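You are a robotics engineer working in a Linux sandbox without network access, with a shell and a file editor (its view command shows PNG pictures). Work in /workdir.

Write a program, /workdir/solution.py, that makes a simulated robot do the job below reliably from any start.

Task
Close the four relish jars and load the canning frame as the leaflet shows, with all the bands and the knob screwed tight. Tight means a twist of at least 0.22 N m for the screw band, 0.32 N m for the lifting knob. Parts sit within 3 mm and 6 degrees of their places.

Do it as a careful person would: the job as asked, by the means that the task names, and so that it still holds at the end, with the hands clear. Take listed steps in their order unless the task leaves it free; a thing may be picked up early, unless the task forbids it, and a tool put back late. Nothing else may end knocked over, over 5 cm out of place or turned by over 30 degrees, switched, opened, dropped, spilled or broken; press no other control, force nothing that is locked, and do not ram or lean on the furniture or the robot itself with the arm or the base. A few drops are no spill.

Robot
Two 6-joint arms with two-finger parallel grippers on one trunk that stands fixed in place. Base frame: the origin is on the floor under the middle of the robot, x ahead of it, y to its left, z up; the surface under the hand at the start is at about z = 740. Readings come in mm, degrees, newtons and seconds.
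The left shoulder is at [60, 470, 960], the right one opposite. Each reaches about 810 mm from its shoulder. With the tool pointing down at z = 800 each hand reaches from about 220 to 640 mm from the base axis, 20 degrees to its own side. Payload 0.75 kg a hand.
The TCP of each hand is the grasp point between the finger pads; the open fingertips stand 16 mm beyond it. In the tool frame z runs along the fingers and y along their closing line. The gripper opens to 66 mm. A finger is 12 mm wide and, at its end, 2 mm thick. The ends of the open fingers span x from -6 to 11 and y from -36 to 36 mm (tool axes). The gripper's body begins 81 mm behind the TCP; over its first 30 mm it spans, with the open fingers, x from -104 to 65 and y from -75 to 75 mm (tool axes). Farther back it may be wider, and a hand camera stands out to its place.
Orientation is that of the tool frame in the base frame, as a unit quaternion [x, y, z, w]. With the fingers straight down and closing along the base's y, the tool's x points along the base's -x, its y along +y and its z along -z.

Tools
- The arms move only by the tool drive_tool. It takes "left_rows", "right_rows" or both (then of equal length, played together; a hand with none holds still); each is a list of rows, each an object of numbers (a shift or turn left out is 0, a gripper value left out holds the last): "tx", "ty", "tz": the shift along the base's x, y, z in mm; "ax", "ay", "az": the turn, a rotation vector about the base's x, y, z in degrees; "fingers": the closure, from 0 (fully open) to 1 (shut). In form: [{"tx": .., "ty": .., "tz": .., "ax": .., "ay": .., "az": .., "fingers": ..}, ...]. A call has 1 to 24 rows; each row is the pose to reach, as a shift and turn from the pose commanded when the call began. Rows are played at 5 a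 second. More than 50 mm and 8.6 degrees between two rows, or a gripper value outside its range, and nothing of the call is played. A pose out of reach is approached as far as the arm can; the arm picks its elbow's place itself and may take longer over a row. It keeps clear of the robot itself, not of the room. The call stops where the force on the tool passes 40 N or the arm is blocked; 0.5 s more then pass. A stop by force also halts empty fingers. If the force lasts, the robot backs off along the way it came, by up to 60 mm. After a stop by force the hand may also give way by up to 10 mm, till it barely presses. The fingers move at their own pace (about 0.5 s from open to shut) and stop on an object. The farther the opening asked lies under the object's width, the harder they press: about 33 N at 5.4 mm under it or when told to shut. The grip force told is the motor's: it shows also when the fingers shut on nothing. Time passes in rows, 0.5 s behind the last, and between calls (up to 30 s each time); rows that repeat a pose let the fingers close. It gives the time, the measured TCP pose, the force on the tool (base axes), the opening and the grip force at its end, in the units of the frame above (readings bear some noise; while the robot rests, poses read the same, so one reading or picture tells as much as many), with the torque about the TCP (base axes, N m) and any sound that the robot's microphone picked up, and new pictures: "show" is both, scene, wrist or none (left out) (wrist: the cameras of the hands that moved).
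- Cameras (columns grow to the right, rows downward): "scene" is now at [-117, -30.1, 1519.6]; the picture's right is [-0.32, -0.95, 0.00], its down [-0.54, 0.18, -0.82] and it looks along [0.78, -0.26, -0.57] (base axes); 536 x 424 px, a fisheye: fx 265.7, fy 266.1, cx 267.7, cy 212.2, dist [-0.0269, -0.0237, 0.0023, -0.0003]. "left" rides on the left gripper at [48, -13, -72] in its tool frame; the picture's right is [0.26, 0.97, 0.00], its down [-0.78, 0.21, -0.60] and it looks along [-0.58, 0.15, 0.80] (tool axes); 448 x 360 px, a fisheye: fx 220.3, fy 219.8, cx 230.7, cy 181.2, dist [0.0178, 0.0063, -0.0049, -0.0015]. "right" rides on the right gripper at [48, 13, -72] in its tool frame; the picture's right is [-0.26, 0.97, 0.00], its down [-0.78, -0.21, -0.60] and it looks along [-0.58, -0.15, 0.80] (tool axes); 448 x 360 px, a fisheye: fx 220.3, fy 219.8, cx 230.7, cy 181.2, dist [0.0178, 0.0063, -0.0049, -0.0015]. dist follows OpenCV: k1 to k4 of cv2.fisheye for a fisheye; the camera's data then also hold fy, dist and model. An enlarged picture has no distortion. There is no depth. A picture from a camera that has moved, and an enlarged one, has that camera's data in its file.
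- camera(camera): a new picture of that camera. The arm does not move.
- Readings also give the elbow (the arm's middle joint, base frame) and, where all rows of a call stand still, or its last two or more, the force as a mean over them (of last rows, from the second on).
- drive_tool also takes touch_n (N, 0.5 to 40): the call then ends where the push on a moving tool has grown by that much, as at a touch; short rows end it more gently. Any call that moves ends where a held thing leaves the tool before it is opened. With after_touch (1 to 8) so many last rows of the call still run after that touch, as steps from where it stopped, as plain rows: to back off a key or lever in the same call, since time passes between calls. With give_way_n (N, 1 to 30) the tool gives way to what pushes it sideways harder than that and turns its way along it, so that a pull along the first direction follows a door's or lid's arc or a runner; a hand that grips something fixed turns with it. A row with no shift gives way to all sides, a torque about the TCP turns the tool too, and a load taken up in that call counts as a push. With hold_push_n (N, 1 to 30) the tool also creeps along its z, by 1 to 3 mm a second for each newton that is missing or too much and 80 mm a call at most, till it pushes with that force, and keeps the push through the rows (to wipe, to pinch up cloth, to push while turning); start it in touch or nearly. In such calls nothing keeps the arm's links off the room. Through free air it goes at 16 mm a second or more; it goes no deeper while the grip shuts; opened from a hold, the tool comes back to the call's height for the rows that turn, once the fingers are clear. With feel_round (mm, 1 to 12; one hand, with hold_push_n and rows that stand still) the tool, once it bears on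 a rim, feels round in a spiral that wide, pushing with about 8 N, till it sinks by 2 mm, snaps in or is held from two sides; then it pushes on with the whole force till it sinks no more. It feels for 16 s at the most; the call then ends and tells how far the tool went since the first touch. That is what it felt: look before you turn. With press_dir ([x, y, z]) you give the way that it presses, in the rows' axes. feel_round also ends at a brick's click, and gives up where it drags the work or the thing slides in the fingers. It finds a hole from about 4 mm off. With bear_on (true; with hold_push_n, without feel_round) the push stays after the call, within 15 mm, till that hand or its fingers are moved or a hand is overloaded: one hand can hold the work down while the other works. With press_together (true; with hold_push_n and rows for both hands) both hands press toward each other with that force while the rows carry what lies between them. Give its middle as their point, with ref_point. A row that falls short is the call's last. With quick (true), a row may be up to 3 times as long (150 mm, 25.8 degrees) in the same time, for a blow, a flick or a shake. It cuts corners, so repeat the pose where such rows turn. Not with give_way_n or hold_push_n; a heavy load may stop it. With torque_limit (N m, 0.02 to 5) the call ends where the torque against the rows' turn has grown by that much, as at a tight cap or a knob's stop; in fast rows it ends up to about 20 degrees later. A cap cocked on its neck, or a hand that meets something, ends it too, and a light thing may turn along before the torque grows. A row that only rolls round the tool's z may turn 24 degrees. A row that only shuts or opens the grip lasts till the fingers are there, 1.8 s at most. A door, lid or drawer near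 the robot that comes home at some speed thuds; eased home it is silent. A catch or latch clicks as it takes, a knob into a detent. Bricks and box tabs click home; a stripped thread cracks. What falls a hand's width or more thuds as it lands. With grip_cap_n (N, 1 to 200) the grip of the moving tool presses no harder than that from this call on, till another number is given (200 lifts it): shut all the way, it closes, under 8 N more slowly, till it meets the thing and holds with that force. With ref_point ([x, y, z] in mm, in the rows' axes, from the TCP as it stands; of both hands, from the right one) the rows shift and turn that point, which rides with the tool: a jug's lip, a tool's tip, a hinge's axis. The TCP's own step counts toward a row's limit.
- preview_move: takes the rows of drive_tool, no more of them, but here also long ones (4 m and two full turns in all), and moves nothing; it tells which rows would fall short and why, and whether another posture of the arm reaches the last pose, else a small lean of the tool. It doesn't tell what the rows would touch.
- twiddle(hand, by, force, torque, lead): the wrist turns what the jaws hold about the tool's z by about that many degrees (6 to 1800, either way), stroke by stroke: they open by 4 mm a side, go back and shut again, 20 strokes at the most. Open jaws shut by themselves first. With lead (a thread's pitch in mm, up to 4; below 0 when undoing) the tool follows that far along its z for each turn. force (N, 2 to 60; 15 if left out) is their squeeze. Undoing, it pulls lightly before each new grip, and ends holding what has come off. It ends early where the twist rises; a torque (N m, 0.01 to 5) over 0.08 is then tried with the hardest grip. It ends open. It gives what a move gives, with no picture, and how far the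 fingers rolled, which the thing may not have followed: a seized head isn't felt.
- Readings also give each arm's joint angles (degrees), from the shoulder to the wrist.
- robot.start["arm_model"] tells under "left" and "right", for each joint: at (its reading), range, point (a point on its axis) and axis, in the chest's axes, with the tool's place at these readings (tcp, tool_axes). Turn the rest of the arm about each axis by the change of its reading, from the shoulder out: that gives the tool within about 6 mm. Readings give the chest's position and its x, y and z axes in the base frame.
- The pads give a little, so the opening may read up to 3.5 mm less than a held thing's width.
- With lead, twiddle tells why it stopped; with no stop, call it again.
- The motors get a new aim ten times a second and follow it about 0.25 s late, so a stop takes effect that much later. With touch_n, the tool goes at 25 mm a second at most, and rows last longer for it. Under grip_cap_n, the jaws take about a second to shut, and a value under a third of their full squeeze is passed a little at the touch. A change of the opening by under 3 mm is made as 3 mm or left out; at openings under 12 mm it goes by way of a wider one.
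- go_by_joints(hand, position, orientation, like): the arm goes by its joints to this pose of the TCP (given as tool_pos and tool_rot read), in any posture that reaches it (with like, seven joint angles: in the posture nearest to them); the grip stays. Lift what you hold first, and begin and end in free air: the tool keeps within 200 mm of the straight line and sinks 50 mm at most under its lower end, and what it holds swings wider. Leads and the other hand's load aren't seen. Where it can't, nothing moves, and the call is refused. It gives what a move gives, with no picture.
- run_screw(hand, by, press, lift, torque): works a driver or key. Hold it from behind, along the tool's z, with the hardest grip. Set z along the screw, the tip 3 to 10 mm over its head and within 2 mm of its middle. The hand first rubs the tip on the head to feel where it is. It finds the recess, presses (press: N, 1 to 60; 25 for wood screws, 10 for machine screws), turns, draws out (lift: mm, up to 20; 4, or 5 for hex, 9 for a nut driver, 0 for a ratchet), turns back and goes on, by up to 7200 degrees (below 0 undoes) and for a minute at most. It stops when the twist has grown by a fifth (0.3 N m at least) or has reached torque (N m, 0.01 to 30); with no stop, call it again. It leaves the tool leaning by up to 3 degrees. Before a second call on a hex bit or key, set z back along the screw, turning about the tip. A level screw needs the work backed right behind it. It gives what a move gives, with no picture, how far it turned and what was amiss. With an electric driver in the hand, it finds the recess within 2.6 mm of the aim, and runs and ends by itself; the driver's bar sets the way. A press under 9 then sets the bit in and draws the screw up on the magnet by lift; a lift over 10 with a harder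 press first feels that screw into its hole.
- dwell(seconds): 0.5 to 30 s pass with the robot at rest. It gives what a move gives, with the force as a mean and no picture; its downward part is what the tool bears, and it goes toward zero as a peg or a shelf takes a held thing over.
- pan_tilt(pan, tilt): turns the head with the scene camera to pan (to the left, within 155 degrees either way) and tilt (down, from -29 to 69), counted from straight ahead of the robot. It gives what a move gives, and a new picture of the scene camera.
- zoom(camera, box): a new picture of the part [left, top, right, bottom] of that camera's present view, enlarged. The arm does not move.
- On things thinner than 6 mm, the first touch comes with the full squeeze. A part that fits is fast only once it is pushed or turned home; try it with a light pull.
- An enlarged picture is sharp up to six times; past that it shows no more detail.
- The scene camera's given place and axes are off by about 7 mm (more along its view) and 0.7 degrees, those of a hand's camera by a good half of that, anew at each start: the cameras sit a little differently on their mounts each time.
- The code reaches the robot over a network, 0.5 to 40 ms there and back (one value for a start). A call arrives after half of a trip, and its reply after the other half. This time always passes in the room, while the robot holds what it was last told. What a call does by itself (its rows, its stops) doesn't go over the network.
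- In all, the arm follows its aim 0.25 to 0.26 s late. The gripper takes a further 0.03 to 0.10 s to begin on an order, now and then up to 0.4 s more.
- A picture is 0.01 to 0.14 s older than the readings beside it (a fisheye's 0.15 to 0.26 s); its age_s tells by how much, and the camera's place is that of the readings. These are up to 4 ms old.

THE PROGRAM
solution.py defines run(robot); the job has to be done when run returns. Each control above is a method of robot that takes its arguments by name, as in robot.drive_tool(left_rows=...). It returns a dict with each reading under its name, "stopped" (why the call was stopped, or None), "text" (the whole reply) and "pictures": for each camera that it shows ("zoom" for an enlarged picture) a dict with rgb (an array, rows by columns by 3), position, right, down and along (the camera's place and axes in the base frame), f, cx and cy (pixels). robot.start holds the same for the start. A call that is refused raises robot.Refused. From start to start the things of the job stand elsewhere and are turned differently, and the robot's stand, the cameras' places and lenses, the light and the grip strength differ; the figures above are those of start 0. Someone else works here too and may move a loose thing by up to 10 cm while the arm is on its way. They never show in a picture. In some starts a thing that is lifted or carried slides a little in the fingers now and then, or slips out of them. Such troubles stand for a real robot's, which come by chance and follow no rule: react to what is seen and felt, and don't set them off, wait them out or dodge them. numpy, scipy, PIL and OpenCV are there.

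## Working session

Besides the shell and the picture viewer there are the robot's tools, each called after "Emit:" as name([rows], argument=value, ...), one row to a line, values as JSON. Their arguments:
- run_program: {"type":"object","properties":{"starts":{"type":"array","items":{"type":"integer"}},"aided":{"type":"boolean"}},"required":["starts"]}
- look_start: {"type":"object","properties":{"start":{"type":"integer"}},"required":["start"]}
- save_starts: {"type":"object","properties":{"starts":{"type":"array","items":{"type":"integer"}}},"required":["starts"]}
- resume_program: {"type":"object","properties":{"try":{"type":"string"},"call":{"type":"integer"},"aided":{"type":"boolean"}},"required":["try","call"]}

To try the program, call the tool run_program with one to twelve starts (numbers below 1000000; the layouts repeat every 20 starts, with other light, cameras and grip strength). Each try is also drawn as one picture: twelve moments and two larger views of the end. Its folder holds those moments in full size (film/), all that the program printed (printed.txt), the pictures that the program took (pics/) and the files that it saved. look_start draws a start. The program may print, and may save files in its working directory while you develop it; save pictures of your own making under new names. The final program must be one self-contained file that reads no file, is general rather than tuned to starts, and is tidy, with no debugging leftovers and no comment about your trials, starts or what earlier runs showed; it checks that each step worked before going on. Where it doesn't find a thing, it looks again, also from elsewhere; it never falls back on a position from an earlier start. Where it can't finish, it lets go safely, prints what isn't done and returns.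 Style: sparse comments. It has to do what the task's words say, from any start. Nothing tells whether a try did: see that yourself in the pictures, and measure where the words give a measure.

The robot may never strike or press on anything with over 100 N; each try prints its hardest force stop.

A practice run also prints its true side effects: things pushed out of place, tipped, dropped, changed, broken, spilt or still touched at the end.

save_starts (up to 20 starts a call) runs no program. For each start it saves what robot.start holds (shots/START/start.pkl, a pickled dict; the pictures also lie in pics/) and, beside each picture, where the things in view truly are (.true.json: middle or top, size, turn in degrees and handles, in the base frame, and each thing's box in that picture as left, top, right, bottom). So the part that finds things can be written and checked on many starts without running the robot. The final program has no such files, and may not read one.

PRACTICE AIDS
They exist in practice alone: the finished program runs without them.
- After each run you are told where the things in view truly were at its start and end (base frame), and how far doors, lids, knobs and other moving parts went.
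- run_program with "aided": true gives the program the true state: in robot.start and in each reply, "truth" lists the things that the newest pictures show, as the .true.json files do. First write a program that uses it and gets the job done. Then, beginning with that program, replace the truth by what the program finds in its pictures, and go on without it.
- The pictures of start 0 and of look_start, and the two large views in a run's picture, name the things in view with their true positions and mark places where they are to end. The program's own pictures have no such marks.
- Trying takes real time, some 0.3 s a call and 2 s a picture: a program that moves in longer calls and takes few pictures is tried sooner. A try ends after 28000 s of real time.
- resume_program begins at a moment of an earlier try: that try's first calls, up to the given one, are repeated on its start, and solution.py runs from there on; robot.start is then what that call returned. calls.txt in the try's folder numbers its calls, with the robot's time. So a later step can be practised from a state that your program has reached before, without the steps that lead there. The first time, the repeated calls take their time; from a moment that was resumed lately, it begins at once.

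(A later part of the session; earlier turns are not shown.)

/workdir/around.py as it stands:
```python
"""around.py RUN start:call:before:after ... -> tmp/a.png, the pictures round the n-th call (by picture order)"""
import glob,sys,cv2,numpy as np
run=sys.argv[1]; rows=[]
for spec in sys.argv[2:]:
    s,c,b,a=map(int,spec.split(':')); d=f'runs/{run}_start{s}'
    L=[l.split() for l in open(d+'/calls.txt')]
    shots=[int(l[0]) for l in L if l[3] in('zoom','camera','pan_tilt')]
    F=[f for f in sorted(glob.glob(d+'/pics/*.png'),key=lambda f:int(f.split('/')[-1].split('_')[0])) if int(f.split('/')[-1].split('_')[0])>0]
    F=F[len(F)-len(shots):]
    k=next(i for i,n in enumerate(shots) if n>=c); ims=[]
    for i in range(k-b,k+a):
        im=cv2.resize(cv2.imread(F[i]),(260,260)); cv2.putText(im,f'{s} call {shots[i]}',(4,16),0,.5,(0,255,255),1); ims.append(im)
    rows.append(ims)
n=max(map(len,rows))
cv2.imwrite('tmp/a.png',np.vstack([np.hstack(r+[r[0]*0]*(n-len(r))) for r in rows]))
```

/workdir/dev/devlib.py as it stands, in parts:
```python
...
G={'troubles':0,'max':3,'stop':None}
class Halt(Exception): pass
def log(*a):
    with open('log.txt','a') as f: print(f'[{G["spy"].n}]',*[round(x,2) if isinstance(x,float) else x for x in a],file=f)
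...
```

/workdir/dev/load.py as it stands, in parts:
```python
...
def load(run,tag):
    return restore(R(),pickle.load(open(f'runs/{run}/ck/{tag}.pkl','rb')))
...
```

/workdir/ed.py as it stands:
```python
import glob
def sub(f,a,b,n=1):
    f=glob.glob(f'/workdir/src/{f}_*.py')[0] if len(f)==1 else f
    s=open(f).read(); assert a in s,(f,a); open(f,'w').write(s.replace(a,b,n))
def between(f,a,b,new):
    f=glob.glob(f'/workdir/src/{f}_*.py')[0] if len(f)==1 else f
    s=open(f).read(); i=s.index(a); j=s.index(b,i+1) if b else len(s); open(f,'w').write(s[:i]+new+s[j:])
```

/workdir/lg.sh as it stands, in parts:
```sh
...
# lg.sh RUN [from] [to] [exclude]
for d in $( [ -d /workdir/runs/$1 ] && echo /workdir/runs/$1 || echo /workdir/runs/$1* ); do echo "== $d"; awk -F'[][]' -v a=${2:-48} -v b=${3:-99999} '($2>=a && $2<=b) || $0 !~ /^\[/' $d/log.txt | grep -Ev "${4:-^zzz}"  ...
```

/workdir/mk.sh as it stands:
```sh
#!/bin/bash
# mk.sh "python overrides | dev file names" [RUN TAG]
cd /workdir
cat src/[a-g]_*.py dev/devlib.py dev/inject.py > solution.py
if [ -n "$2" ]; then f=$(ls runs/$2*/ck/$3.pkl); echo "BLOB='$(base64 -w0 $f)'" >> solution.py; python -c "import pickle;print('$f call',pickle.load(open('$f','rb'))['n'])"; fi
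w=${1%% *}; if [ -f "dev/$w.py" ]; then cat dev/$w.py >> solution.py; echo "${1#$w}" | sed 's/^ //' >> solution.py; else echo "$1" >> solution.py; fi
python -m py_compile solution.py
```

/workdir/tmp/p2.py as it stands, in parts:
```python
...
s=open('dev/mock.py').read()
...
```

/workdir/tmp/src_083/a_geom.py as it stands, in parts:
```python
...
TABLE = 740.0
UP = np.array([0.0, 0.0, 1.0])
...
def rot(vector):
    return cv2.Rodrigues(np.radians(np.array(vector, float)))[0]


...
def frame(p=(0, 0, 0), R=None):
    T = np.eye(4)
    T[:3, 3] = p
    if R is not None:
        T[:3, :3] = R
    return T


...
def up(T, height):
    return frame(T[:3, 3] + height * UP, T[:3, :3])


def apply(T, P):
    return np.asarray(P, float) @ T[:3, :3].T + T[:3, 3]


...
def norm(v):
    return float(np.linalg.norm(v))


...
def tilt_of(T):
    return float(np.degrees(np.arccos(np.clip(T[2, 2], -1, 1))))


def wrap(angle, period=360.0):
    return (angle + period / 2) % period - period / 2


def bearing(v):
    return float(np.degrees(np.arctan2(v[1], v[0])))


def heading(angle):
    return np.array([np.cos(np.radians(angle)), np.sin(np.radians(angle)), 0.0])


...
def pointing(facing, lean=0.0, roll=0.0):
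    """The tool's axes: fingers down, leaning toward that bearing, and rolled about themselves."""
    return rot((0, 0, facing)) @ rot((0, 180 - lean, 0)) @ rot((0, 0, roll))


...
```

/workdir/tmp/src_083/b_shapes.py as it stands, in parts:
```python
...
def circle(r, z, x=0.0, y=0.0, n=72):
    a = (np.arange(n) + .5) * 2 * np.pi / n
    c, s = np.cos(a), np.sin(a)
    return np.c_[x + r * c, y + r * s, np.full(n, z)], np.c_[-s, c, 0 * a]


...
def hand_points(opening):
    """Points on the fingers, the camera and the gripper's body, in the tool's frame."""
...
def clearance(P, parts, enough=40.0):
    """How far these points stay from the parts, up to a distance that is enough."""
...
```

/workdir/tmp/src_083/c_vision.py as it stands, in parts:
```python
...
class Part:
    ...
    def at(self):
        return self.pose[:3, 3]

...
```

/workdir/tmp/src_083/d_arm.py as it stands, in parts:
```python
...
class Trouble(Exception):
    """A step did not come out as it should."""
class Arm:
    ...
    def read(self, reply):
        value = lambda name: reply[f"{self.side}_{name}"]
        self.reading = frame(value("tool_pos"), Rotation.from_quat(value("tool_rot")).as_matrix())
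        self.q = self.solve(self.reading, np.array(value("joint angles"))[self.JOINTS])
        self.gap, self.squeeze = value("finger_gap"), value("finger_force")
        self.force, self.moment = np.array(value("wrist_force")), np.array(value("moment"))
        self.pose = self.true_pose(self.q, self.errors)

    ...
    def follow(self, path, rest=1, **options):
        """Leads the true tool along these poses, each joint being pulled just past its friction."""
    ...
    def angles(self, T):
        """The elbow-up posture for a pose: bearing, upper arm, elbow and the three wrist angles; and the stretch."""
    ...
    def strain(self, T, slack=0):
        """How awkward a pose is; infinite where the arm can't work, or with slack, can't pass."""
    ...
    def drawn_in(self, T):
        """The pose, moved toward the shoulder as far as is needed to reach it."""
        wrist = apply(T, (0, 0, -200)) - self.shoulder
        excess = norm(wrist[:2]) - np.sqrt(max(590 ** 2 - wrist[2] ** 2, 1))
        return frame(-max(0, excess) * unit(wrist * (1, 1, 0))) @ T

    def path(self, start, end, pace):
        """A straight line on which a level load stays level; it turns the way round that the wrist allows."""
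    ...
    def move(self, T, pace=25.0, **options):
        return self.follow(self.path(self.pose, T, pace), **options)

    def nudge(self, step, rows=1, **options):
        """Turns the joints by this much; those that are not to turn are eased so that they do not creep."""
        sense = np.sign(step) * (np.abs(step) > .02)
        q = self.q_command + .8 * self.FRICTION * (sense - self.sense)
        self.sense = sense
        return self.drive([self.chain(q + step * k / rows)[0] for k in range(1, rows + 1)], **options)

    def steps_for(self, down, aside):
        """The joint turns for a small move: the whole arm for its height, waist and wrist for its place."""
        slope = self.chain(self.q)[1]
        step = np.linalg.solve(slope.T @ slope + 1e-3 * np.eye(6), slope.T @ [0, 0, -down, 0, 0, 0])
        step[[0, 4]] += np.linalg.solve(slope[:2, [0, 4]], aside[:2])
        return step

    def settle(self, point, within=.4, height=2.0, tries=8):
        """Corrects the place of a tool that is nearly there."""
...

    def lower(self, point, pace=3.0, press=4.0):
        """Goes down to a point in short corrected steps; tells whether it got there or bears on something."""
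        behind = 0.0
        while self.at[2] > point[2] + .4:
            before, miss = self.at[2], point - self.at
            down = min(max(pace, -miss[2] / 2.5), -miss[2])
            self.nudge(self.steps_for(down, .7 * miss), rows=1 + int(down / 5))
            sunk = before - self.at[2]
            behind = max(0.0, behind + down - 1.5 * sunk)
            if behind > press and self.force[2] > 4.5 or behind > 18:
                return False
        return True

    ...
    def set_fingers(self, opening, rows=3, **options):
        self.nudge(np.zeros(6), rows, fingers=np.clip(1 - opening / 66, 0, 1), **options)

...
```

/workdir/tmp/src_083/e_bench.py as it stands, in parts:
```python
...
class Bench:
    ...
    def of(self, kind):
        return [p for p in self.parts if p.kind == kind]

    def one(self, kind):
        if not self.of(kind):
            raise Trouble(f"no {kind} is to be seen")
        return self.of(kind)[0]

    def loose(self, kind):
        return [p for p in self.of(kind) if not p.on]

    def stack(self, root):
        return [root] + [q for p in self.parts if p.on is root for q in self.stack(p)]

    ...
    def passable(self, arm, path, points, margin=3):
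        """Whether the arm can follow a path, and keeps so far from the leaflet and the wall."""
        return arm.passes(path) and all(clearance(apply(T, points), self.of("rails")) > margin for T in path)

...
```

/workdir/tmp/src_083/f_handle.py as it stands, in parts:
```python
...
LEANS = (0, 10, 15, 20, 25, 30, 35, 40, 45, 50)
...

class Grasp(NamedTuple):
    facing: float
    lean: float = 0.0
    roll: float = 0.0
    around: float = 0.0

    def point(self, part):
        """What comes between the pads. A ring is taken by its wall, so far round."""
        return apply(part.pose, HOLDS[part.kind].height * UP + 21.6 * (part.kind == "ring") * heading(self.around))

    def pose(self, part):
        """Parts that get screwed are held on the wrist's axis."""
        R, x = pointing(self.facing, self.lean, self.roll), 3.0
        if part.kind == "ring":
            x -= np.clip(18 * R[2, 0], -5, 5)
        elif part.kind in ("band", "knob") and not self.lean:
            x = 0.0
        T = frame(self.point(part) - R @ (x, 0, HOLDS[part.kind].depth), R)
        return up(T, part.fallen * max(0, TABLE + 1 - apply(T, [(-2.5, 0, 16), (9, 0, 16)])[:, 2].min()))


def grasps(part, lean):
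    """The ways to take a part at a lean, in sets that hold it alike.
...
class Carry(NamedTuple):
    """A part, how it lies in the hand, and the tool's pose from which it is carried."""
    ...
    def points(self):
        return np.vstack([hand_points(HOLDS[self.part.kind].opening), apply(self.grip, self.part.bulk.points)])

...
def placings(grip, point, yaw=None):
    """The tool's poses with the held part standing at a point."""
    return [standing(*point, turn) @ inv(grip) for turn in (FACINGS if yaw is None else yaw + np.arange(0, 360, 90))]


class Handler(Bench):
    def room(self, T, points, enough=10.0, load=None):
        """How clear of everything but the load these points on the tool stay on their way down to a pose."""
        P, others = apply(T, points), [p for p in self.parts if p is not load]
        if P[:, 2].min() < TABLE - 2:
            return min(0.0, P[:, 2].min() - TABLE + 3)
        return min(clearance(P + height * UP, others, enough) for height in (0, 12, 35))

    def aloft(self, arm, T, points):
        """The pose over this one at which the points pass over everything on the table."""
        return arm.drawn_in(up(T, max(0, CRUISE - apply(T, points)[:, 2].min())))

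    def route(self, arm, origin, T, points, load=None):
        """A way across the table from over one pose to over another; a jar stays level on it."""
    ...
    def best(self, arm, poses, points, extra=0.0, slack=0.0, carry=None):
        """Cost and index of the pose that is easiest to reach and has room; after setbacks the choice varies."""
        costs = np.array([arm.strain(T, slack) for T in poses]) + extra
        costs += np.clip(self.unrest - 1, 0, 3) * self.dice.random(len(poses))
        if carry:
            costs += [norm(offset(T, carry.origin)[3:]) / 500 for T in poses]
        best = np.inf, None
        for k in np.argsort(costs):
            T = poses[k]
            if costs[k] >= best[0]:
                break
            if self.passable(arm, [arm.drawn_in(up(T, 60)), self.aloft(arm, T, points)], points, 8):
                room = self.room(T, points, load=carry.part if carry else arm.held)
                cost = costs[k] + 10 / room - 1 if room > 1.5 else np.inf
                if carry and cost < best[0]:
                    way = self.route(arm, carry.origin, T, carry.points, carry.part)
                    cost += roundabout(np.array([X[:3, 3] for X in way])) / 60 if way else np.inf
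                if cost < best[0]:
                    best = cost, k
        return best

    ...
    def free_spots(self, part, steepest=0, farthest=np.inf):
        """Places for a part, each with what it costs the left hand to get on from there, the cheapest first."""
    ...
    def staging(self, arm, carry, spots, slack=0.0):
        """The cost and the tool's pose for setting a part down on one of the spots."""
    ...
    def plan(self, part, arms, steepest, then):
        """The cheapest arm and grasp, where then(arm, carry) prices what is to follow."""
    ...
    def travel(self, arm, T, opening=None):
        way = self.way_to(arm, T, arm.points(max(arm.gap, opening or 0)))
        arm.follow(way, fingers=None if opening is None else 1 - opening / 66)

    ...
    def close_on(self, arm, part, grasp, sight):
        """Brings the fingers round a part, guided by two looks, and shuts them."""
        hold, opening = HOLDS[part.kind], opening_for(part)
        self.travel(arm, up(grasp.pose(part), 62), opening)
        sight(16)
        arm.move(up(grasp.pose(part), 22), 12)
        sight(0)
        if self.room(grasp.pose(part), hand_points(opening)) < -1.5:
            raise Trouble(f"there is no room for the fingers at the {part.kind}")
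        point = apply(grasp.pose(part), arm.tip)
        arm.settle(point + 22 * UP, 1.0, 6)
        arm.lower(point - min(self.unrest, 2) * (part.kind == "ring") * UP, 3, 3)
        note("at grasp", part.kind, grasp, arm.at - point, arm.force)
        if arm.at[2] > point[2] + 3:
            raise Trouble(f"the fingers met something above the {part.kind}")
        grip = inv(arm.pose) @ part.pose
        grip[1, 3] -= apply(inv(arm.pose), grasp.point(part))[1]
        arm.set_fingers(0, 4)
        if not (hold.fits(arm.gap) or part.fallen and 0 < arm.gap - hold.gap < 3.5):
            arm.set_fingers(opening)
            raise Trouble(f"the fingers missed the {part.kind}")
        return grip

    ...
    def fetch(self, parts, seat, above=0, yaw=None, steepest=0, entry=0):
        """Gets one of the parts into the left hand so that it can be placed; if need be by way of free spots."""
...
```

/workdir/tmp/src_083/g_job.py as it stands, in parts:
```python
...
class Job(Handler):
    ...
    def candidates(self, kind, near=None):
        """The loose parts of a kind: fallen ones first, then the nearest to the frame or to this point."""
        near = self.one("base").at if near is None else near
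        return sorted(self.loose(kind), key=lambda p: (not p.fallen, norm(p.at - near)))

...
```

View /workdir/runs/084_start217/film.png

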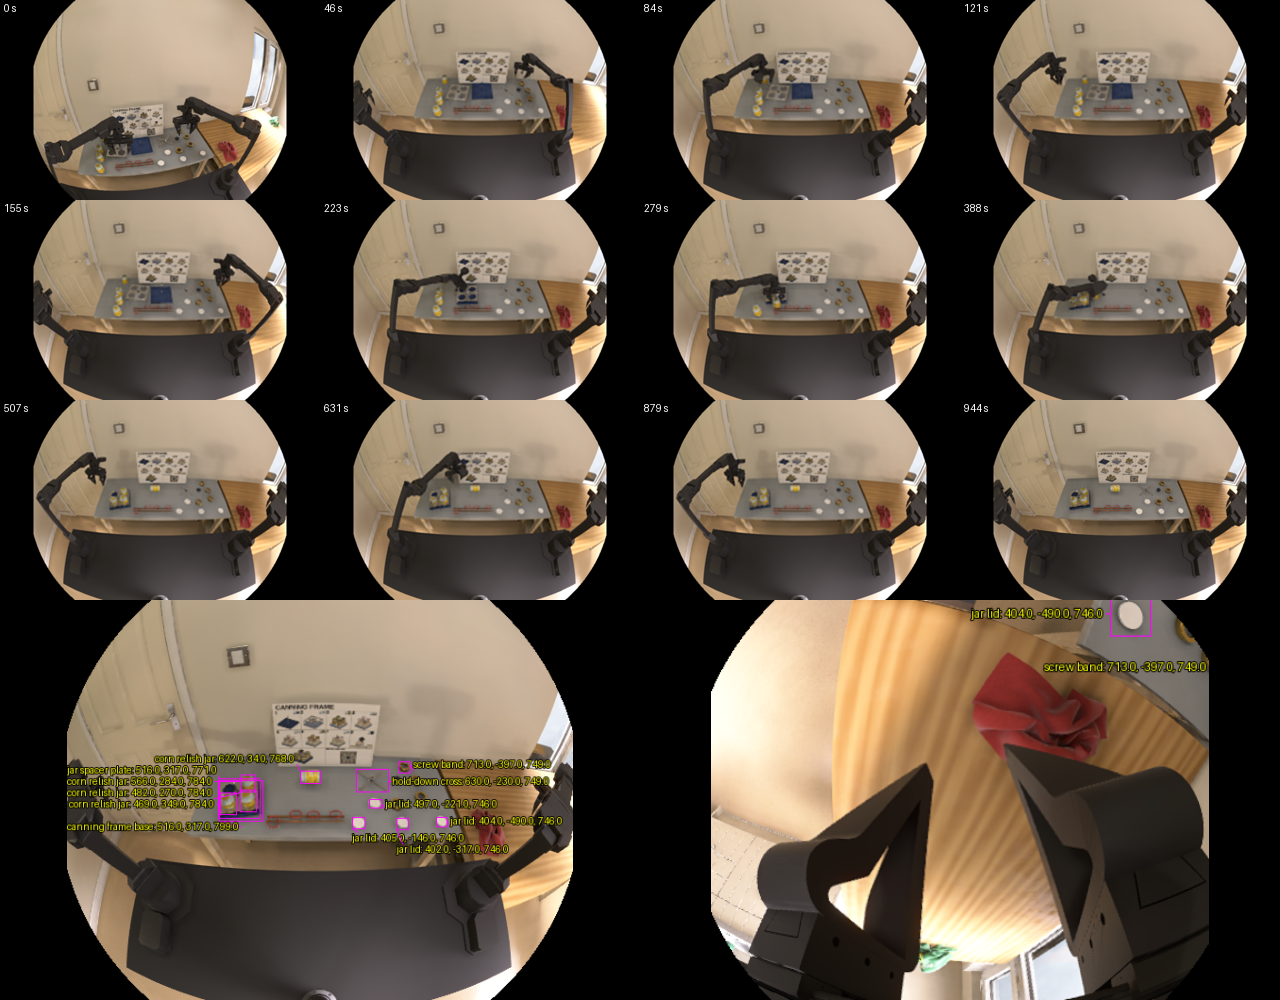

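```bash
cd /workdir && python around.py 084 217:284:5:1 217:315:6:0 217:315:0:6 217:328:0:6 && sed -n '268,335p' runs/084_start217/calls.txt | awk '{printf "%s:%s:%s ", $1,$2,substr($4,1,2)}'
```

```text
268:358.1:dr 269:358.8:dr 270:359.9:dr 271:361.8:dr 272:361.9:zo 273:368.0:dr 274:368.0:zo 275:369.5:dr 276:369.6:zo 277:370.3:dr 278:371.4:dr 279:372.4:dr 280:373.1:dr 281:373.9:dr 282:374.6:dr 283:375.9:dr 284:377.4:dr 285:377.4:zo 286:383.5:dr 287:384.2:dr 288:385.3:dr 289:386.4:dr 290:387.3:dr 291:388.0:dr 292:388.7:dr 293:389.4:dr 294:390.1:dr 295:391.2:dr 296:392.5:dr 297:397.2:dr 298:397.2:zo 299:398.8:dr 300:398.8:zo 301:399.7:dr 302:400.6:dr 303:401.4:dr 304:402.1:dr 305:403.4:dr 306:404.9:dr 307:404.9:zo 308:406.4:dr 309:406.4:zo 310:406.6:zo 311:409.2:dr 312:409.9:go 313:412.2:dr 314:414.4:go 315:414.4:zo 316:414.4:zo 317:414.4:zo 318:414.5:zo 319:417.6:go 320:421.2:dr 321:421.2:zo 322:424.9:dr 323:424.9:zo 324:428.6:dr 325:428.7:zo 326:446.1:dr 327:448.2:go 328:448.2:zo 329:448.3:zo 330:448.3:zo 331:448.3:zo 332:480.4:go 333:483.6:dr 334:483.6:zo 335:487.3:dr 
```

View /workdir/tmp/a.png

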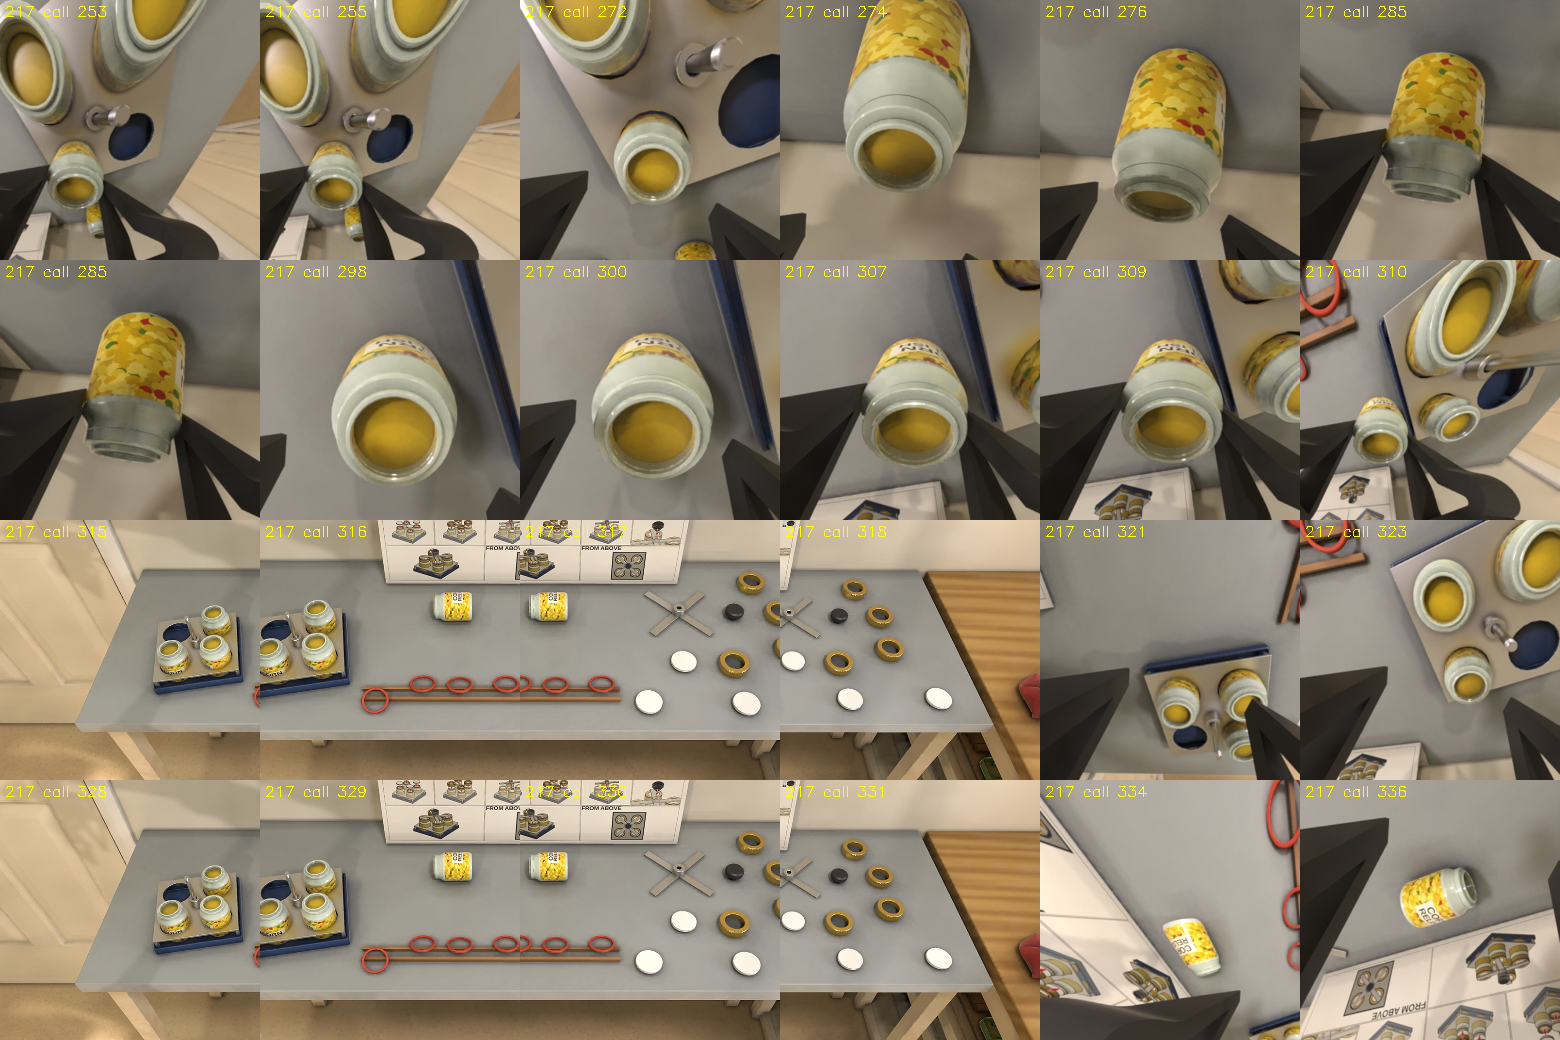

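```bash
cd /workdir && cat dev/inject.py | head -60; cat dev/load.py; ls dev | tr '\n' ' '; ls -d runs/08[02]*/ | tr '\n' ' '; ls -d runs/*start1[1357]7/ck/jar3.pkl runs/*start197/ck/jar3.pkl
```

```text
import random
_follow=Arm.follow
def follow(s,path,rest=1,**k):
    st=[f.name for f in traceback.extract_stack()]
    job=G['job']
    if s.held and st[-2] in('travel','draw_near') and 'recover' not in st and G.get('drop',{}).get(s.held.kind,0)>0 and len(path)>3:
        kind=s.held.kind; base=job.one('base'); P=np.array([(T@s.grip)[:3,3] for T in path])
        near=np.abs(apply(inv(base.pose),P)[:,:2]).max(1)<85+min(s.held.bulk.radius,83)
        if 'bring' in st and near[:-1].any() and sum(p.done for p in job.of(kind))>=G.get('after',{}).get(kind,0):
            rng=G.setdefault('rng',random.Random(int(base.at[0]*100))); i=rng.choice(list(np.flatnonzero(near[:-1]))); G['drop'][kind]-=1
            _follow(s,path[:i+1],0); at=(s.pose@s.grip)[:3,3]
            try: _follow(s,path[i+1:i+2],2,fingers=max(0,1-(s.gap+14)/66))
            except Trouble: pass
            s.set_fingers(0,4); G['dropped']=(kind,at,s.held)
            log('INJECT',kind,apply(inv(base.pose),at),f'{near.sum()}/{len(path)}')
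            raise Trouble('injected drop')
    return _follow(s,path,rest,**k)
Arm.follow=follow
def truth_near(kind,at):
    job=G['job']; B=job.one('base').pose
    return [(apply(inv(B),t['centre']).round().tolist(),t['tilt']) for t in G['spy'].truth or [] if KIND.get(t['name'])==kind and all(norm(t['centre'][:2]-p.at[:2])>16 for p in job.of(kind))]

def lottery(robot):
    r=random.Random(int(sum(robot.start['left_tool_pos'])*10+robot.start['right_tool_pos'][0]*1000))
    G['drop']={'plate':int(r.random()<.1),'jar':int(r.random()<.5),'ring':r.choice([0,1,1,2]),'lid':int(r.random()<.6),'band':int(r.random()<.3),'cross':int(r.random()<.6)}
    G['after']={k:r.randrange(4) for k in('jar','ring','lid','band')}
    log('LOTTERY',G['drop'],G['after'],os.getcwd())
import os,glob,json,pickle,sys,time,traceback
for f in sorted(glob.glob('src/[a-g]_*.py')): exec(open(f).read())
exec(open('dev/devlib.py').read().split('_call=Arm.call')[0])
def note(*a): pass
class R: pass
def load(run,tag):
    return restore(R(),pickle.load(open(f'runs/{run}/ck/{tag}.pkl','rb')))
import zlib
from PIL import Image
def stream(f):
    out=[]
    with open(f,'rb') as h:
        while True:
            try: out.append(pickle.load(h))
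            except EOFError: return out
_idx={}
def picture(run,crc):
    if run not in _idx:
        c=f'tmp/crc_{run}.pkl'
        if not os.path.exists(c): pickle.dump({zlib.crc32(np.ascontiguousarray(np.array(Image.open(f).convert('RGB'))).tobytes()):f for f in glob.glob(f'runs/{run}/pics/*.png')},open(c,'wb'))
        _idx[run]=pickle.load(open(c,'rb'))
    f=_idx[run].get(crc)
    if not f: return None
    d=json.load(open(f[:-4]+'.json')); d['rgb']=np.array(Image.open(f).convert('RGB')); return d
def rebuild(run,r):
    p=picture(run,r['crc'])
    if p is None: return None
    v=View(p,r['grey']); v.pose=r['pose']; v.clear=np.frombuffer(zlib.decompress(r['mask']),np.uint8).reshape(v.clear.shape).copy()
    P=[Part(k,T) for k,T,l,o in r['parts']]
    for p,(k,T,l,o) in zip(P,r['parts']): p.level=l; p.on=None if o is None else P[o]
    return v,P,dict(zip(P,r['loose']))
def true_of(r,p):
    c=[t for t in r['truth'] if KIND.get(t['name'])==p.kind]
    t=min(c,key=lambda t:norm(t['centre'][:2]-p.at[:2])) if c else None
    return t if t and norm(t['centre'][:2]-p.at[:2])<25 else None
an8.py an8b.py an8c.py an8d.py an8e.py d1.py devlib.py devlib_old.py dims.py dump.py e1.py e10.py e11.py e12.py e13.py e14.py e15.py e16.py e17.py e18.py e19.py e2.py e20.py e21.py e22.py e3.py e4.py e5.py e6.py e7.py e8.py e9.py hl.py inject.py kin0.py leafs.pkl leafs.py lib0.py load.py mock.py mont.py plot.py stats.py t_find.py t_leaf.py t_one.py t_stock.py tiles.py tw1.py util.py vw.py x1.py runs/080_start160/ runs/080_start161/ runs/080_start162/ runs/080_start163/ runs/080_start164/ runs/080_start165/ runs/080_start167/ runs/080_start168/ runs/080_start169/ runs/080_start172/ runs/080_start177/ runs/080_start179/ runs/082_start166/ runs/082_start170/ runs/082_start171/ runs/082_start173/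 runs/082_start174/ runs/082_start175/ runs/082_start176/ runs/082_start178/ runs/082_start181/ runs/082_start182/ runs/082_start188/ runs/082_start197/ runs/076_start137/ck/jar3.pkl
runs/080_start177/ck/jar3.pkl
runs/082_start197/ck/jar3.pkl
```

```bash
cd /workdir && cat > dev/lie.py <<'EOF'
exec(open('dev/load.py').read())
def scene(run='082_start197'):
    j=load(run,'jar3'); jar=j.loose('jar')[0]
    for a in j.arms: a.parked=True
    return j,jar
def lay(jar,x,y,mouth):
    Rr=rot((0,0,mouth))@rot((0,90,0)); jar.pose=frame(np.array([x,y,TABLE+28.2])-Rr[:,2]*37.5,Rr); jar.fallen=True; jar.level=jar.at[2]
def solve(j,jar,steepest=0):
    nearer=np.clip(norm((jar.at-j.left.shoulder)[:2])-30,558,700); spots=j.free_spots(jar,steepest,nearer)
    return j.plan(jar,j.arms,50,lambda arm,carry: j.staging(arm,carry,spots)[0])
if __name__=='__main__':
    j,jar=scene(); print(j.one('base').at,j.one('rails').at,j.one('rails').bulk.boxes[3],j.top)
    lay(jar,622,34,90)
    for lean in LEANS+(55,60):
        for alike in grasps(jar,lean):
            g=alike[0]; T=g.pose(jar); a=j.left
            if a.strain(T)<np.inf:
                pts=hand_points(66)
                print(g,round(a.strain(T),1),'room',round(j.room(T,pts,load=None if 0 else jar),1),'pass',j.passable(a,[a.drawn_in(up(T,60))],pts,8),j.passable(a,[j.aloft(a,T,pts)],pts,8),'slant',round(180-tilt_of(inv(T)@jar.pose)),'leaf',round(clearance(apply(T,pts),j.of('rails'))))
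    t=time.time(); print(solve(j,jar),time.time()-t)
EOF
OMP_NUM_THREADS=1 python dev/lie.py | sed 's/np.int64//g; s/np.float64//g' | cut -c1-170
```

```text
[519.6 351.1 740. ] [424.6  54.  740. ] [[ 294.  -298.7  -50. ]
 [ 400.   139.3   52. ]] [[ 344.6 -576. ]
 [ 794.6  524. ]]
Grasp(facing=(-45), lean=35, roll=230.67731009035995, around=0.0) 2.0 room 10.0 pass True True slant 66 leaf 40
Grasp(facing=(-30), lean=35, roll=244.68876994613066, around=0.0) 2.1 room 10.0 pass True True slant 73 leaf 40
Grasp(facing=(-60), lean=40, roll=37.00450198595044, around=0.0) 1.9 room 10.0 pass True True slant 56 leaf 40
Grasp(facing=(-60), lean=40, roll=217.00450198595044, around=0.0) 1.9 room 10.0 pass True True slant 56 leaf 40
Grasp(facing=(-45), lean=40, roll=52.54628044289487, around=0.0) 0.7 room 10.0 pass True True slant 63 leaf 40
Grasp(facing=(-45), lean=40, roll=232.54628044289487, around=0.0) 1.0 room 10.0 pass True True slant 63 leaf 40
Grasp(facing=(-30), lean=40, roll=66.14134520154136, around=0.0) 0.6 room 10.0 pass True True slant 71 leaf 40
Grasp(facing=(-30), lean=40, roll=246.14134520154136, around=0.0) 1.2 room 10.0 pass True True slant 71 leaf 40
Grasp(facing=(-15), lean=40, roll=78.40052397384363, around=0.0) 1.7 room 10.0 pass True True slant 80 leaf 40
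Grasp(facing=(-15), lean=40, roll=258.40052397384363, around=0.0) 2.2 room 10.0 pass True True slant 80 leaf 40
Grasp(facing=(-60), lean=45, roll=39.23152048359226, around=0.0) 1.3 room 10.0 pass True True slant 52 leaf 40
Grasp(facing=(-60), lean=45, roll=219.23152048359225, around=0.0) 1.2 room 10.0 pass True True slant 52 leaf 40
Grasp(facing=(-45), lean=45, roll=54.73561031724536, around=0.0) 1.5 room 10.0 pass True True slant 60 leaf 40
Grasp(facing=(-45), lean=45, roll=234.73561031724535, around=0.0) 1.7 room 10.0 pass True True slant 60 leaf 40
Grasp(facing=(-30), lean=45, roll=67.79234570140353, around=0.0) 1.3 room 10.0 pass True True slant 69 leaf 40
Grasp(facing=(-30), lean=45, roll=247.79234570140352, around=0.0) 2.2 room 10.0 pass True True slant 69 leaf 40
Grasp(facing=(-15), lean=45, roll=79.27141687839095, around=0.0) 0.9 room 10.0 pass True True slant 79 leaf 40
Grasp(facing=(-15), lean=45, roll=259.27141687839094, around=0.0) 1.9 room 10.0 pass True True slant 79 leaf 40
Grasp(facing=(-60), lean=50, roll=41.93010518994085, around=0.0) 1.8 room 10.0 pass True True slant 48 leaf 40
Grasp(facing=(-60), lean=50, roll=221.93010518994086, around=0.0) 1.4 room 10.0 pass True True slant 48 leaf 40
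Grasp(facing=(-15), lean=50, roll=80.22757384900603, around=0.0) 1.2 room 10.0 pass True True slant 79 leaf 40
Grasp(facing=(-75), lean=55, roll=25.039872563775944, around=0.0) 3.0 room 10.0 pass True True slant 38 leaf 40
Grasp(facing=(-75), lean=55, roll=205.03987256377593, around=0.0) 2.8 room -7.6 pass True True slant 38 leaf 40
Grasp(facing=(-60), lean=55, roll=45.18786940844074, around=0.0) 2.9 room 10.0 pass True True slant 45 leaf 40
Grasp(facing=(-60), lean=55, roll=225.18786940844075, around=0.0) 2.2 room 10.0 pass True True slant 45 leaf 40
Grasp(facing=(-15), lean=55, roll=81.26261481208485, around=0.0) 2.2 room -0.3 pass True True slant 78 leaf 40
Grasp(facing=(0), lean=55, roll=90.00000000000001, around=0.0) 2.5 room 0.0 pass True True slant 90 leaf 40
Grasp(facing=(-75), lean=60, roll=28.18678543201354, around=0.0) 3.2 room 10.0 pass True True slant 33 leaf 40
Grasp(facing=(-75), lean=60, roll=208.18678543201355, around=0.0) 2.7 room -20.2 pass True True slant 33 leaf 40
Grasp(facing=(0), lean=60, roll=90.00000000000001, around=0.0) 2.6 room -1.2 pass True True slant 90 leaf 40
(None, None) 0.5331082344055176
```

```bash
cd /workdir && cat > dev/lie2.py <<'EOF'
exec(open('dev/lie.py').read().split("if __name__")[0])
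j,jar=scene(); lay(jar,622,34,90); a=j.left
spots=j.free_spots(jar,0,681); print(len(spots),[(round(c,1),s[:2].round().tolist()) for c,s in spots[:6]])
for lean in (40,45,50):
    for alike in grasps(jar,lean):
        g=alike[0]; T=g.pose(jar)
        if a.strain(T)<np.inf and g.facing in(-60,-45,-30):
            c=Carry(jar,inv(T)@jar.pose,T); st=c.stance; lowest=apply(inv(st),c.points)[:,2].min(); fall=apply(inv(st)@c.grip,jar.bulk.points)[:,2].min()-lowest
            n=[0]*4
            for price,spot in spots:
                for X in placings(st,spot-lowest*UP):
                    if a.strain(X)<np.inf:
                        n[0]+=1
                        if j.passable(a,[a.drawn_in(up(X,60)),j.aloft(a,X,c.points)],c.points,8):
                            n[1]+=1
                            if j.room(X,c.points,load=jar)>1.5:
                                n[2]+=1
                                if n[2]<15 and j.route(a,T,X,c.points,jar): n[3]+=1
            S=j.aloft(a,T,c.points)
            print(g.facing,lean,round(g.roll),'slant',round(180-tilt_of(c.grip)),'fall',round(fall,1),n,'aloft',a.angles(S)[0][3:].round(),round(a.angles(S)[1]),'best',j.best(a,[T],hand_points(66))[0].__round__(1),'room61',round(j.room(T,hand_points(60),load=jar),1))
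EOF
OMP_NUM_THREADS=1 python dev/lie2.py | sed 's/np.int64//g; s/np.float64//g' | cut -c1-200
```

```text
74 [((1.2), [509.0, 143.0]), ((1.4), [526.0, 179.0]), ((1.4), [491.0, 161.0]), ((1.4), [544.0, 197.0]), ((1.5), [509.0, 197.0]), ((1.7), [526.0, 215.0])]
-60 40 37 slant 56 fall -0.0 [223, 223, 82, 13] aloft [-22.  54.  72.] 590 best inf room61 10.0
-60 40 217 slant 56 fall 0.0 [228, 228, 156, 14] aloft [ -22.   54. -107.] 590 best inf room61 10.0
-45 40 53 slant 63 fall 11.9 [127, 127, 39, 9] aloft [-8. 47. 66.] 583 best inf room61 10.0
-45 40 233 slant 63 fall 0.0 [122, 122, 72, 14] aloft [  -9.   46. -113.] 581 best inf room61 10.0
-30 40 66 slant 71 fall 0.0 [622, 622, 374, 14] aloft [ 8. 47. 54.] 583 best inf room61 10.0
-30 40 246 slant 71 fall -0.0 [538, 538, 314, 14] aloft [   8.   45. -126.] 580 best inf room61 10.0
-60 45 39 slant 52 fall 0.0 [310, 310, 161, 14] aloft [-28.  46.  81.] 580 best inf room61 10.0
-60 45 219 slant 52 fall 0.0 [322, 322, 227, 14] aloft [-29.  46. -98.] 579 best inf room61 10.0
-45 45 55 slant 60 fall 3.8 [171, 171, 56, 11] aloft [-12.  36.  71.] 568 best inf room61 10.0
-45 45 235 slant 60 fall 0.0 [171, 171, 110, 14] aloft [ -13.   36. -108.] 566 best inf room61 10.0
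-30 45 68 slant 69 fall 0.0 [631, 631, 379, 14] aloft [11. 36. 52.] 568 best inf room61 10.0
-30 45 248 slant 69 fall 0.0 [552, 552, 311, 13] aloft [  11.   35. -127.] 565 best inf room61 10.0
-60 50 42 slant 48 fall 0.0 [404, 404, 211, 14] aloft [-37.  39.  92.] 567 best inf room61 10.0
-60 50 222 slant 48 fall 0.0 [418, 418, 339, 14] aloft [-38.  38. -87.] 566 best inf room61 10.0
```

```bash
cd /workdir && cat > dev/lie3.py <<'EOF'
exec(open('dev/lie.py').read().split("if __name__")[0])
run=sys.argv[1]; j,jar=scene(run); rng=np.random.default_rng(1); O=[p for p in j.parts if p is not jar]; low,high=j.top; out=[]; t=time.time()
while len(out)<int(sys.argv[2]):
    x,y,m=rng.uniform(low[0]+30,high[0]-30),rng.uniform(-100,high[1]-30),rng.uniform(-180,180); lay(jar,x,y,m)
    if clearance(apply(jar.pose,jar.bulk.points),O)<0: continue
    arm,g=solve(j,jar); b=bearing(jar.middle-j.left.shoulder)
    out.append((x,y,m,arm is not None,norm((jar.middle-j.left.shoulder)[:2]),wrap(m-b),clearance(apply(jar.pose,jar.bulk.points),j.of('rails'),200),clearance(apply(jar.pose,jar.bulk.points),j.stack(j.one('base')),200)))
print(run,'ok',sum(o[3] for o in out),'of',len(out),f'{time.time()-t:.0f}s')
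if len(sys.argv)>3:
    for o in sorted(out,key=lambda o:o[4]):
        if not o[3]: print('  x%.0f y%.0f mouth%.0f | reach %.0f rel %.0f furn %.0f frame %.0f'%(o[:3]+o[4:]))
EOF
export OMP_NUM_THREADS=1; (python dev/lie3.py 082_start197 80 > tmp/l1.txt & python dev/lie3.py 082_start174 80 > tmp/l2.txt; wait); cat tmp/l1.txt tmp/l2.txt
cat > tmp/ed87.py <<'EOF'
from ed import *
sub('f','''class Grasp(NamedTuple):''','''def way_in(T):
    """The steepest line on which the fingers slide past what they are to close on, per millimetre of height."""
    way = UP - T[2, 1] * T[:3, 1]
    return way / way[2] if .1 < abs(T[2, 1]) < .75 else UP


class Grasp(NamedTuple):''')
sub('f','clearance(P + height * UP, others, enough) for height in (0, 12, 35)','clearance(P + height * way_in(T), others, enough) for height in (0, 12, 35)')
EOF
PYTHONPATH=. python tmp/ed87.py;  (python dev/lie3.py 082_start197 80 v > tmp/l1.txt & python dev/lie3.py 082_start174 80 v > tmp/l2.txt; wait); cat tmp/l1.txt tmp/l2.txt
```

```text
Still running in the background as job /tmp/bash_jobs.1000/60a42fa8d8e0 (pid 15760).
```

```bash
cd /workdir; cat /tmp/bash_jobs.1000/60a42fa8d8e0/stdout /tmp/bash_jobs.1000/60a42fa8d8e0/stderr; cat tmp/l1.txt tmp/l2.txt; ps aux | grep lie3 | head -3 | cut -c1-150
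```

```text
082_start197 ok 65 of 80 229s
082_start174 ok 75 of 80 586s
082_start197 ok 76 of 80 363s
  x750 y347 mouth-58 | reach 701 rel -48 furn 0 frame 103
  x644 y6 mouth-37 | reach 746 rel 1 furn 33 frame 200
  x647 y-24 mouth-45 | reach 767 rel -4 furn 32 frame 200
  x666 y-25 mouth110 | reach 782 rel 150 furn 14 frame 200
agent    15991  0.0  0.0   3452   496 ?        D    01:36   0:00 grep lie3
```

```bash
cd /workdir && kill -- -$(cat /tmp/bash_jobs.1000/60a42fa8d8e0/pid) 2>/dev/null; cat tmp/l2.txt; cat > tmp/ed88.py <<'EOF'
from ed import *
between('f','def way_in(T):','class Grasp(NamedTuple):','''def way_out(T):
    """The steepest line on which the fingers slide off what lies between them, per millimetre of height."""
    way = UP - T[2, 1] * T[:3, 1]
    return way / way[2] if .2 < abs(T[2, 1]) < .75 else UP


def backed_off(T, height):
    return up(frame(min(height, 35) * way_out(T)) @ T, max(0, height - 35))


''')
sub('f','''        P, others = apply(T, points), [p for p in self.parts if p is not load]
''','''        P, others = apply(T, points), [p for p in self.parts if p is not load]
''')
sub('f','height * way_in(T)','height * way_out(T)')
sub('f','''            if self.passable(arm, [arm.drawn_in(up(T, 60)), self.aloft(arm, T, points)], points, 8):
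''','''            above = backed_off(T, 60)
            if self.passable(arm, [arm.drawn_in(above), self.aloft(arm, T, points)], points, 8):
''')
sub('f','''            above = backed_off(T, 60)
            if self.passable(arm, [arm.drawn_in(above), self.aloft''','''            if self.passable(arm, [arm.drawn_in(backed_off(T, 60)), self.aloft''')
sub('f','self.travel(arm, up(grasp.pose(part), 62), opening)','self.travel(arm, backed_off(grasp.pose(part), 62), opening)')
sub('f','arm.move(up(grasp.pose(part), 22), 12)','arm.move(backed_off(grasp.pose(part), 22), 12)')
sub('f','''        point = apply(grasp.pose(part), arm.tip)
        arm.settle(point + 22 * UP, 1.0, 6)
        arm.lower(point - min(self.unrest, 2) * (part.kind == "ring") * UP, 3, 3)
''','''        point, way = apply(grasp.pose(part), arm.tip), way_out(grasp.pose(part))
        height = 22 if way is UP else arm.at[2] - point[2]
        arm.settle(point + height * way, 1.0, 6)
        arm.lower(point - min(self.unrest, 2) * (part.kind == "ring") * way, 3, 3, way)
''')
sub('f','''        height = 22 if way is UP else arm.at[2] - point[2]
        arm.settle(point + height * way, 1.0, 6)
''','''        arm.settle(point + 22 * way, 1.0, 6)
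''')
sub('d','''    def steps_for(self, down, aside):''','''    def steps_for(self, down, aside, way=UP):''')
sub('d','slope.T @ [0, 0, -down, 0, 0, 0])','slope.T @ np.r_[-down * way, 0, 0, 0])')
sub('d','def lower(self, point, pace=3.0, press=4.0):','def lower(self, point, pace=3.0, press=4.0, way=UP):')
sub('d','self.nudge(self.steps_for(down, .7 * miss), rows=1 + int(down / 5))','self.nudge(self.steps_for(down, .7 * (miss - miss[2] * way), way), rows=1 + int(down / 5))')
EOF
PYTHONPATH=. python tmp/ed88.py; diff tmp/src_083/f_handle.py src/f_handle.py; cat > dev/lay.py <<'EOF'
_place_jar=Job.place_jar
def place_jar(s):
    if sum(p.done for p in s.of('jar'))<G.get('when',3) or G.get('laid'): return _place_jar(s)
    G['laid']=1; arm=s.left; r=np.random.default_rng(int(sum(s.robot.start['left_tool_pos'])*10)); jars=s.candidates('jar')
    jar=s.fetch(jars,lambda: jars[0].at*(1,1,0)+(TABLE+6)*UP if norm((jars[0].at-arm.shoulder)[:2])<550 else s.one('base').at+(-130,100,6),steepest=0)
    O=[p for p in s.parts if p is not jar]; low,high=s.top; pts=arm.points()
    for _ in range(3000):
        b=r.uniform(-50,-5); c=arm.shoulder*(1,1,0)+r.uniform(640,740)*heading(b)+TABLE*UP; f=b+r.choice([-1,1])*r.uniform(15,55)
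        T=frame(c,pointing(f,55,r.choice([0,180]))); T=frame(c-(T@arm.grip)[:3,3])@T; T=up(T,TABLE+5-apply(T,pts)[:,2].min())
        if arm.strain(T)==np.inf or c[0]>high[0]-90 or c[1]>high[1]-90: continue
        disc=np.vstack([circle(q,10,n=24)[0] for q in (15,35,55)])+c-30*heading(f)
        if clearance(disc,O)>2 and s.best(arm,[T],pts,carry=Carry(jar,arm.grip,arm.pose))[1]==0:
            way=s.route(arm,arm.pose,T,pts,jar); break
    else: log('NO LAY'); raise Halt()
    arm.follow(arm.path(arm.pose,way[0],15)+way+arm.path(way[-1],up(T,6),12)); at=arm.pose@arm.grip
    arm.set_fingers(66,6); arm.move(arm.drawn_in(frame(arm.pose[:3,2]*-50)@up(arm.pose,30)),8); arm.move(arm.drawn_in(up(arm.pose,50)),15); arm.set_fingers(0,4); arm.grip=inv(arm.pose)@at
    log('INJECT laid',c,'facing',f-b); raise Trouble('injected drop')
Job.place_jar=place_jar
EOF
./mk.sh "lay G['max']=7; G['stop']='jar4'"; cat > dev/lie4.py <<'EOF'
exec(open('dev/lie.py').read().split("if __name__")[0])
j,jar=scene(); lay(jar,622,34,90); t=time.time(); a,g=solve(j,jar); print(a.side,g,way_out(g.pose(jar)),time.time()-t)
EOF
OMP_NUM_THREADS=1 python dev/lie4.py
```

```text
29a30,39
> def way_out(T):
>     """The steepest line on which the fingers slide off what lies between them, per millimetre of height."""
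>     way = UP - T[2, 1] * T[:3, 1]
>     return way / way[2] if .2 < abs(T[2, 1]) < .75 else UP
> 
> 
> def backed_off(T, height):
>     return up(frame(min(height, 35) * way_out(T)) @ T, max(0, height - 35))
> 
> 
108c118
<         return min(clearance(P + height * UP, others, enough) for height in (0, 12, 35))
---
>         return min(clearance(P + height * way_out(T), others, enough) for height in (0, 12, 35))
139c149
<             if self.passable(arm, [arm.drawn_in(up(T, 60)), self.aloft(arm, T, points)], points, 8):
---
>             if self.passable(arm, [arm.drawn_in(backed_off(T, 60)), self.aloft(arm, T, points)], points, 8):
344c354
<         self.travel(arm, up(grasp.pose(part), 62), opening)
---
>         self.travel(arm, backed_off(grasp.pose(part), 62), opening)
346c356
<         arm.move(up(grasp.pose(part), 22), 12)
---
>         arm.move(backed_off(grasp.pose(part), 22), 12)
350,352c360,362
<         point = apply(grasp.pose(part), arm.tip)
<         arm.settle(point + 22 * UP, 1.0, 6)
<         arm.lower(point - min(self.unrest, 2) * (part.kind == "ring") * UP, 3, 3)
---
>         point, way = apply(grasp.pose(part), arm.tip), way_out(grasp.pose(part))
>         arm.settle(point + 22 * way, 1.0, 6)
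>         arm.lower(point - min(self.unrest, 2) * (part.kind == "ring") * way, 3, 3, way)
left Grasp(facing=np.int64(-60), lean=50, roll=41.93010518994085, around=0.0) [-0.6  0.   1. ] 1.8367786407470703
```

```bash
cd /workdir && python - <<'EOF'
s=open('dev/lay.py').read()
i=s.index('    O=[p for p')
s='''_bring=Job.bring
def bring(s,*a,**k):
    arm=s.left; jar=arm.held
    if jar.kind!='jar' or G.get('laid') or tilt_of(arm.grip)<168: return _bring(s,*a,**k)
    G['laid']=1; r=np.random.default_rng(int(sum(s.robot.start['left_tool_pos'])*10)); G['stop']='jar'+str(sum(p.done for p in s.of('jar'))+1)
'''+s[i:].replace('Job.place_jar=place_jar','Job.bring=bring').replace('pointing(f,55,r.choice([0,180]))','pointing(f,58,0)')
open('dev/lay.py','w').write(s)
EOF
./mk.sh "lay G['max']=7; G['stop']='jar4'"
```

```text
(no output)
```

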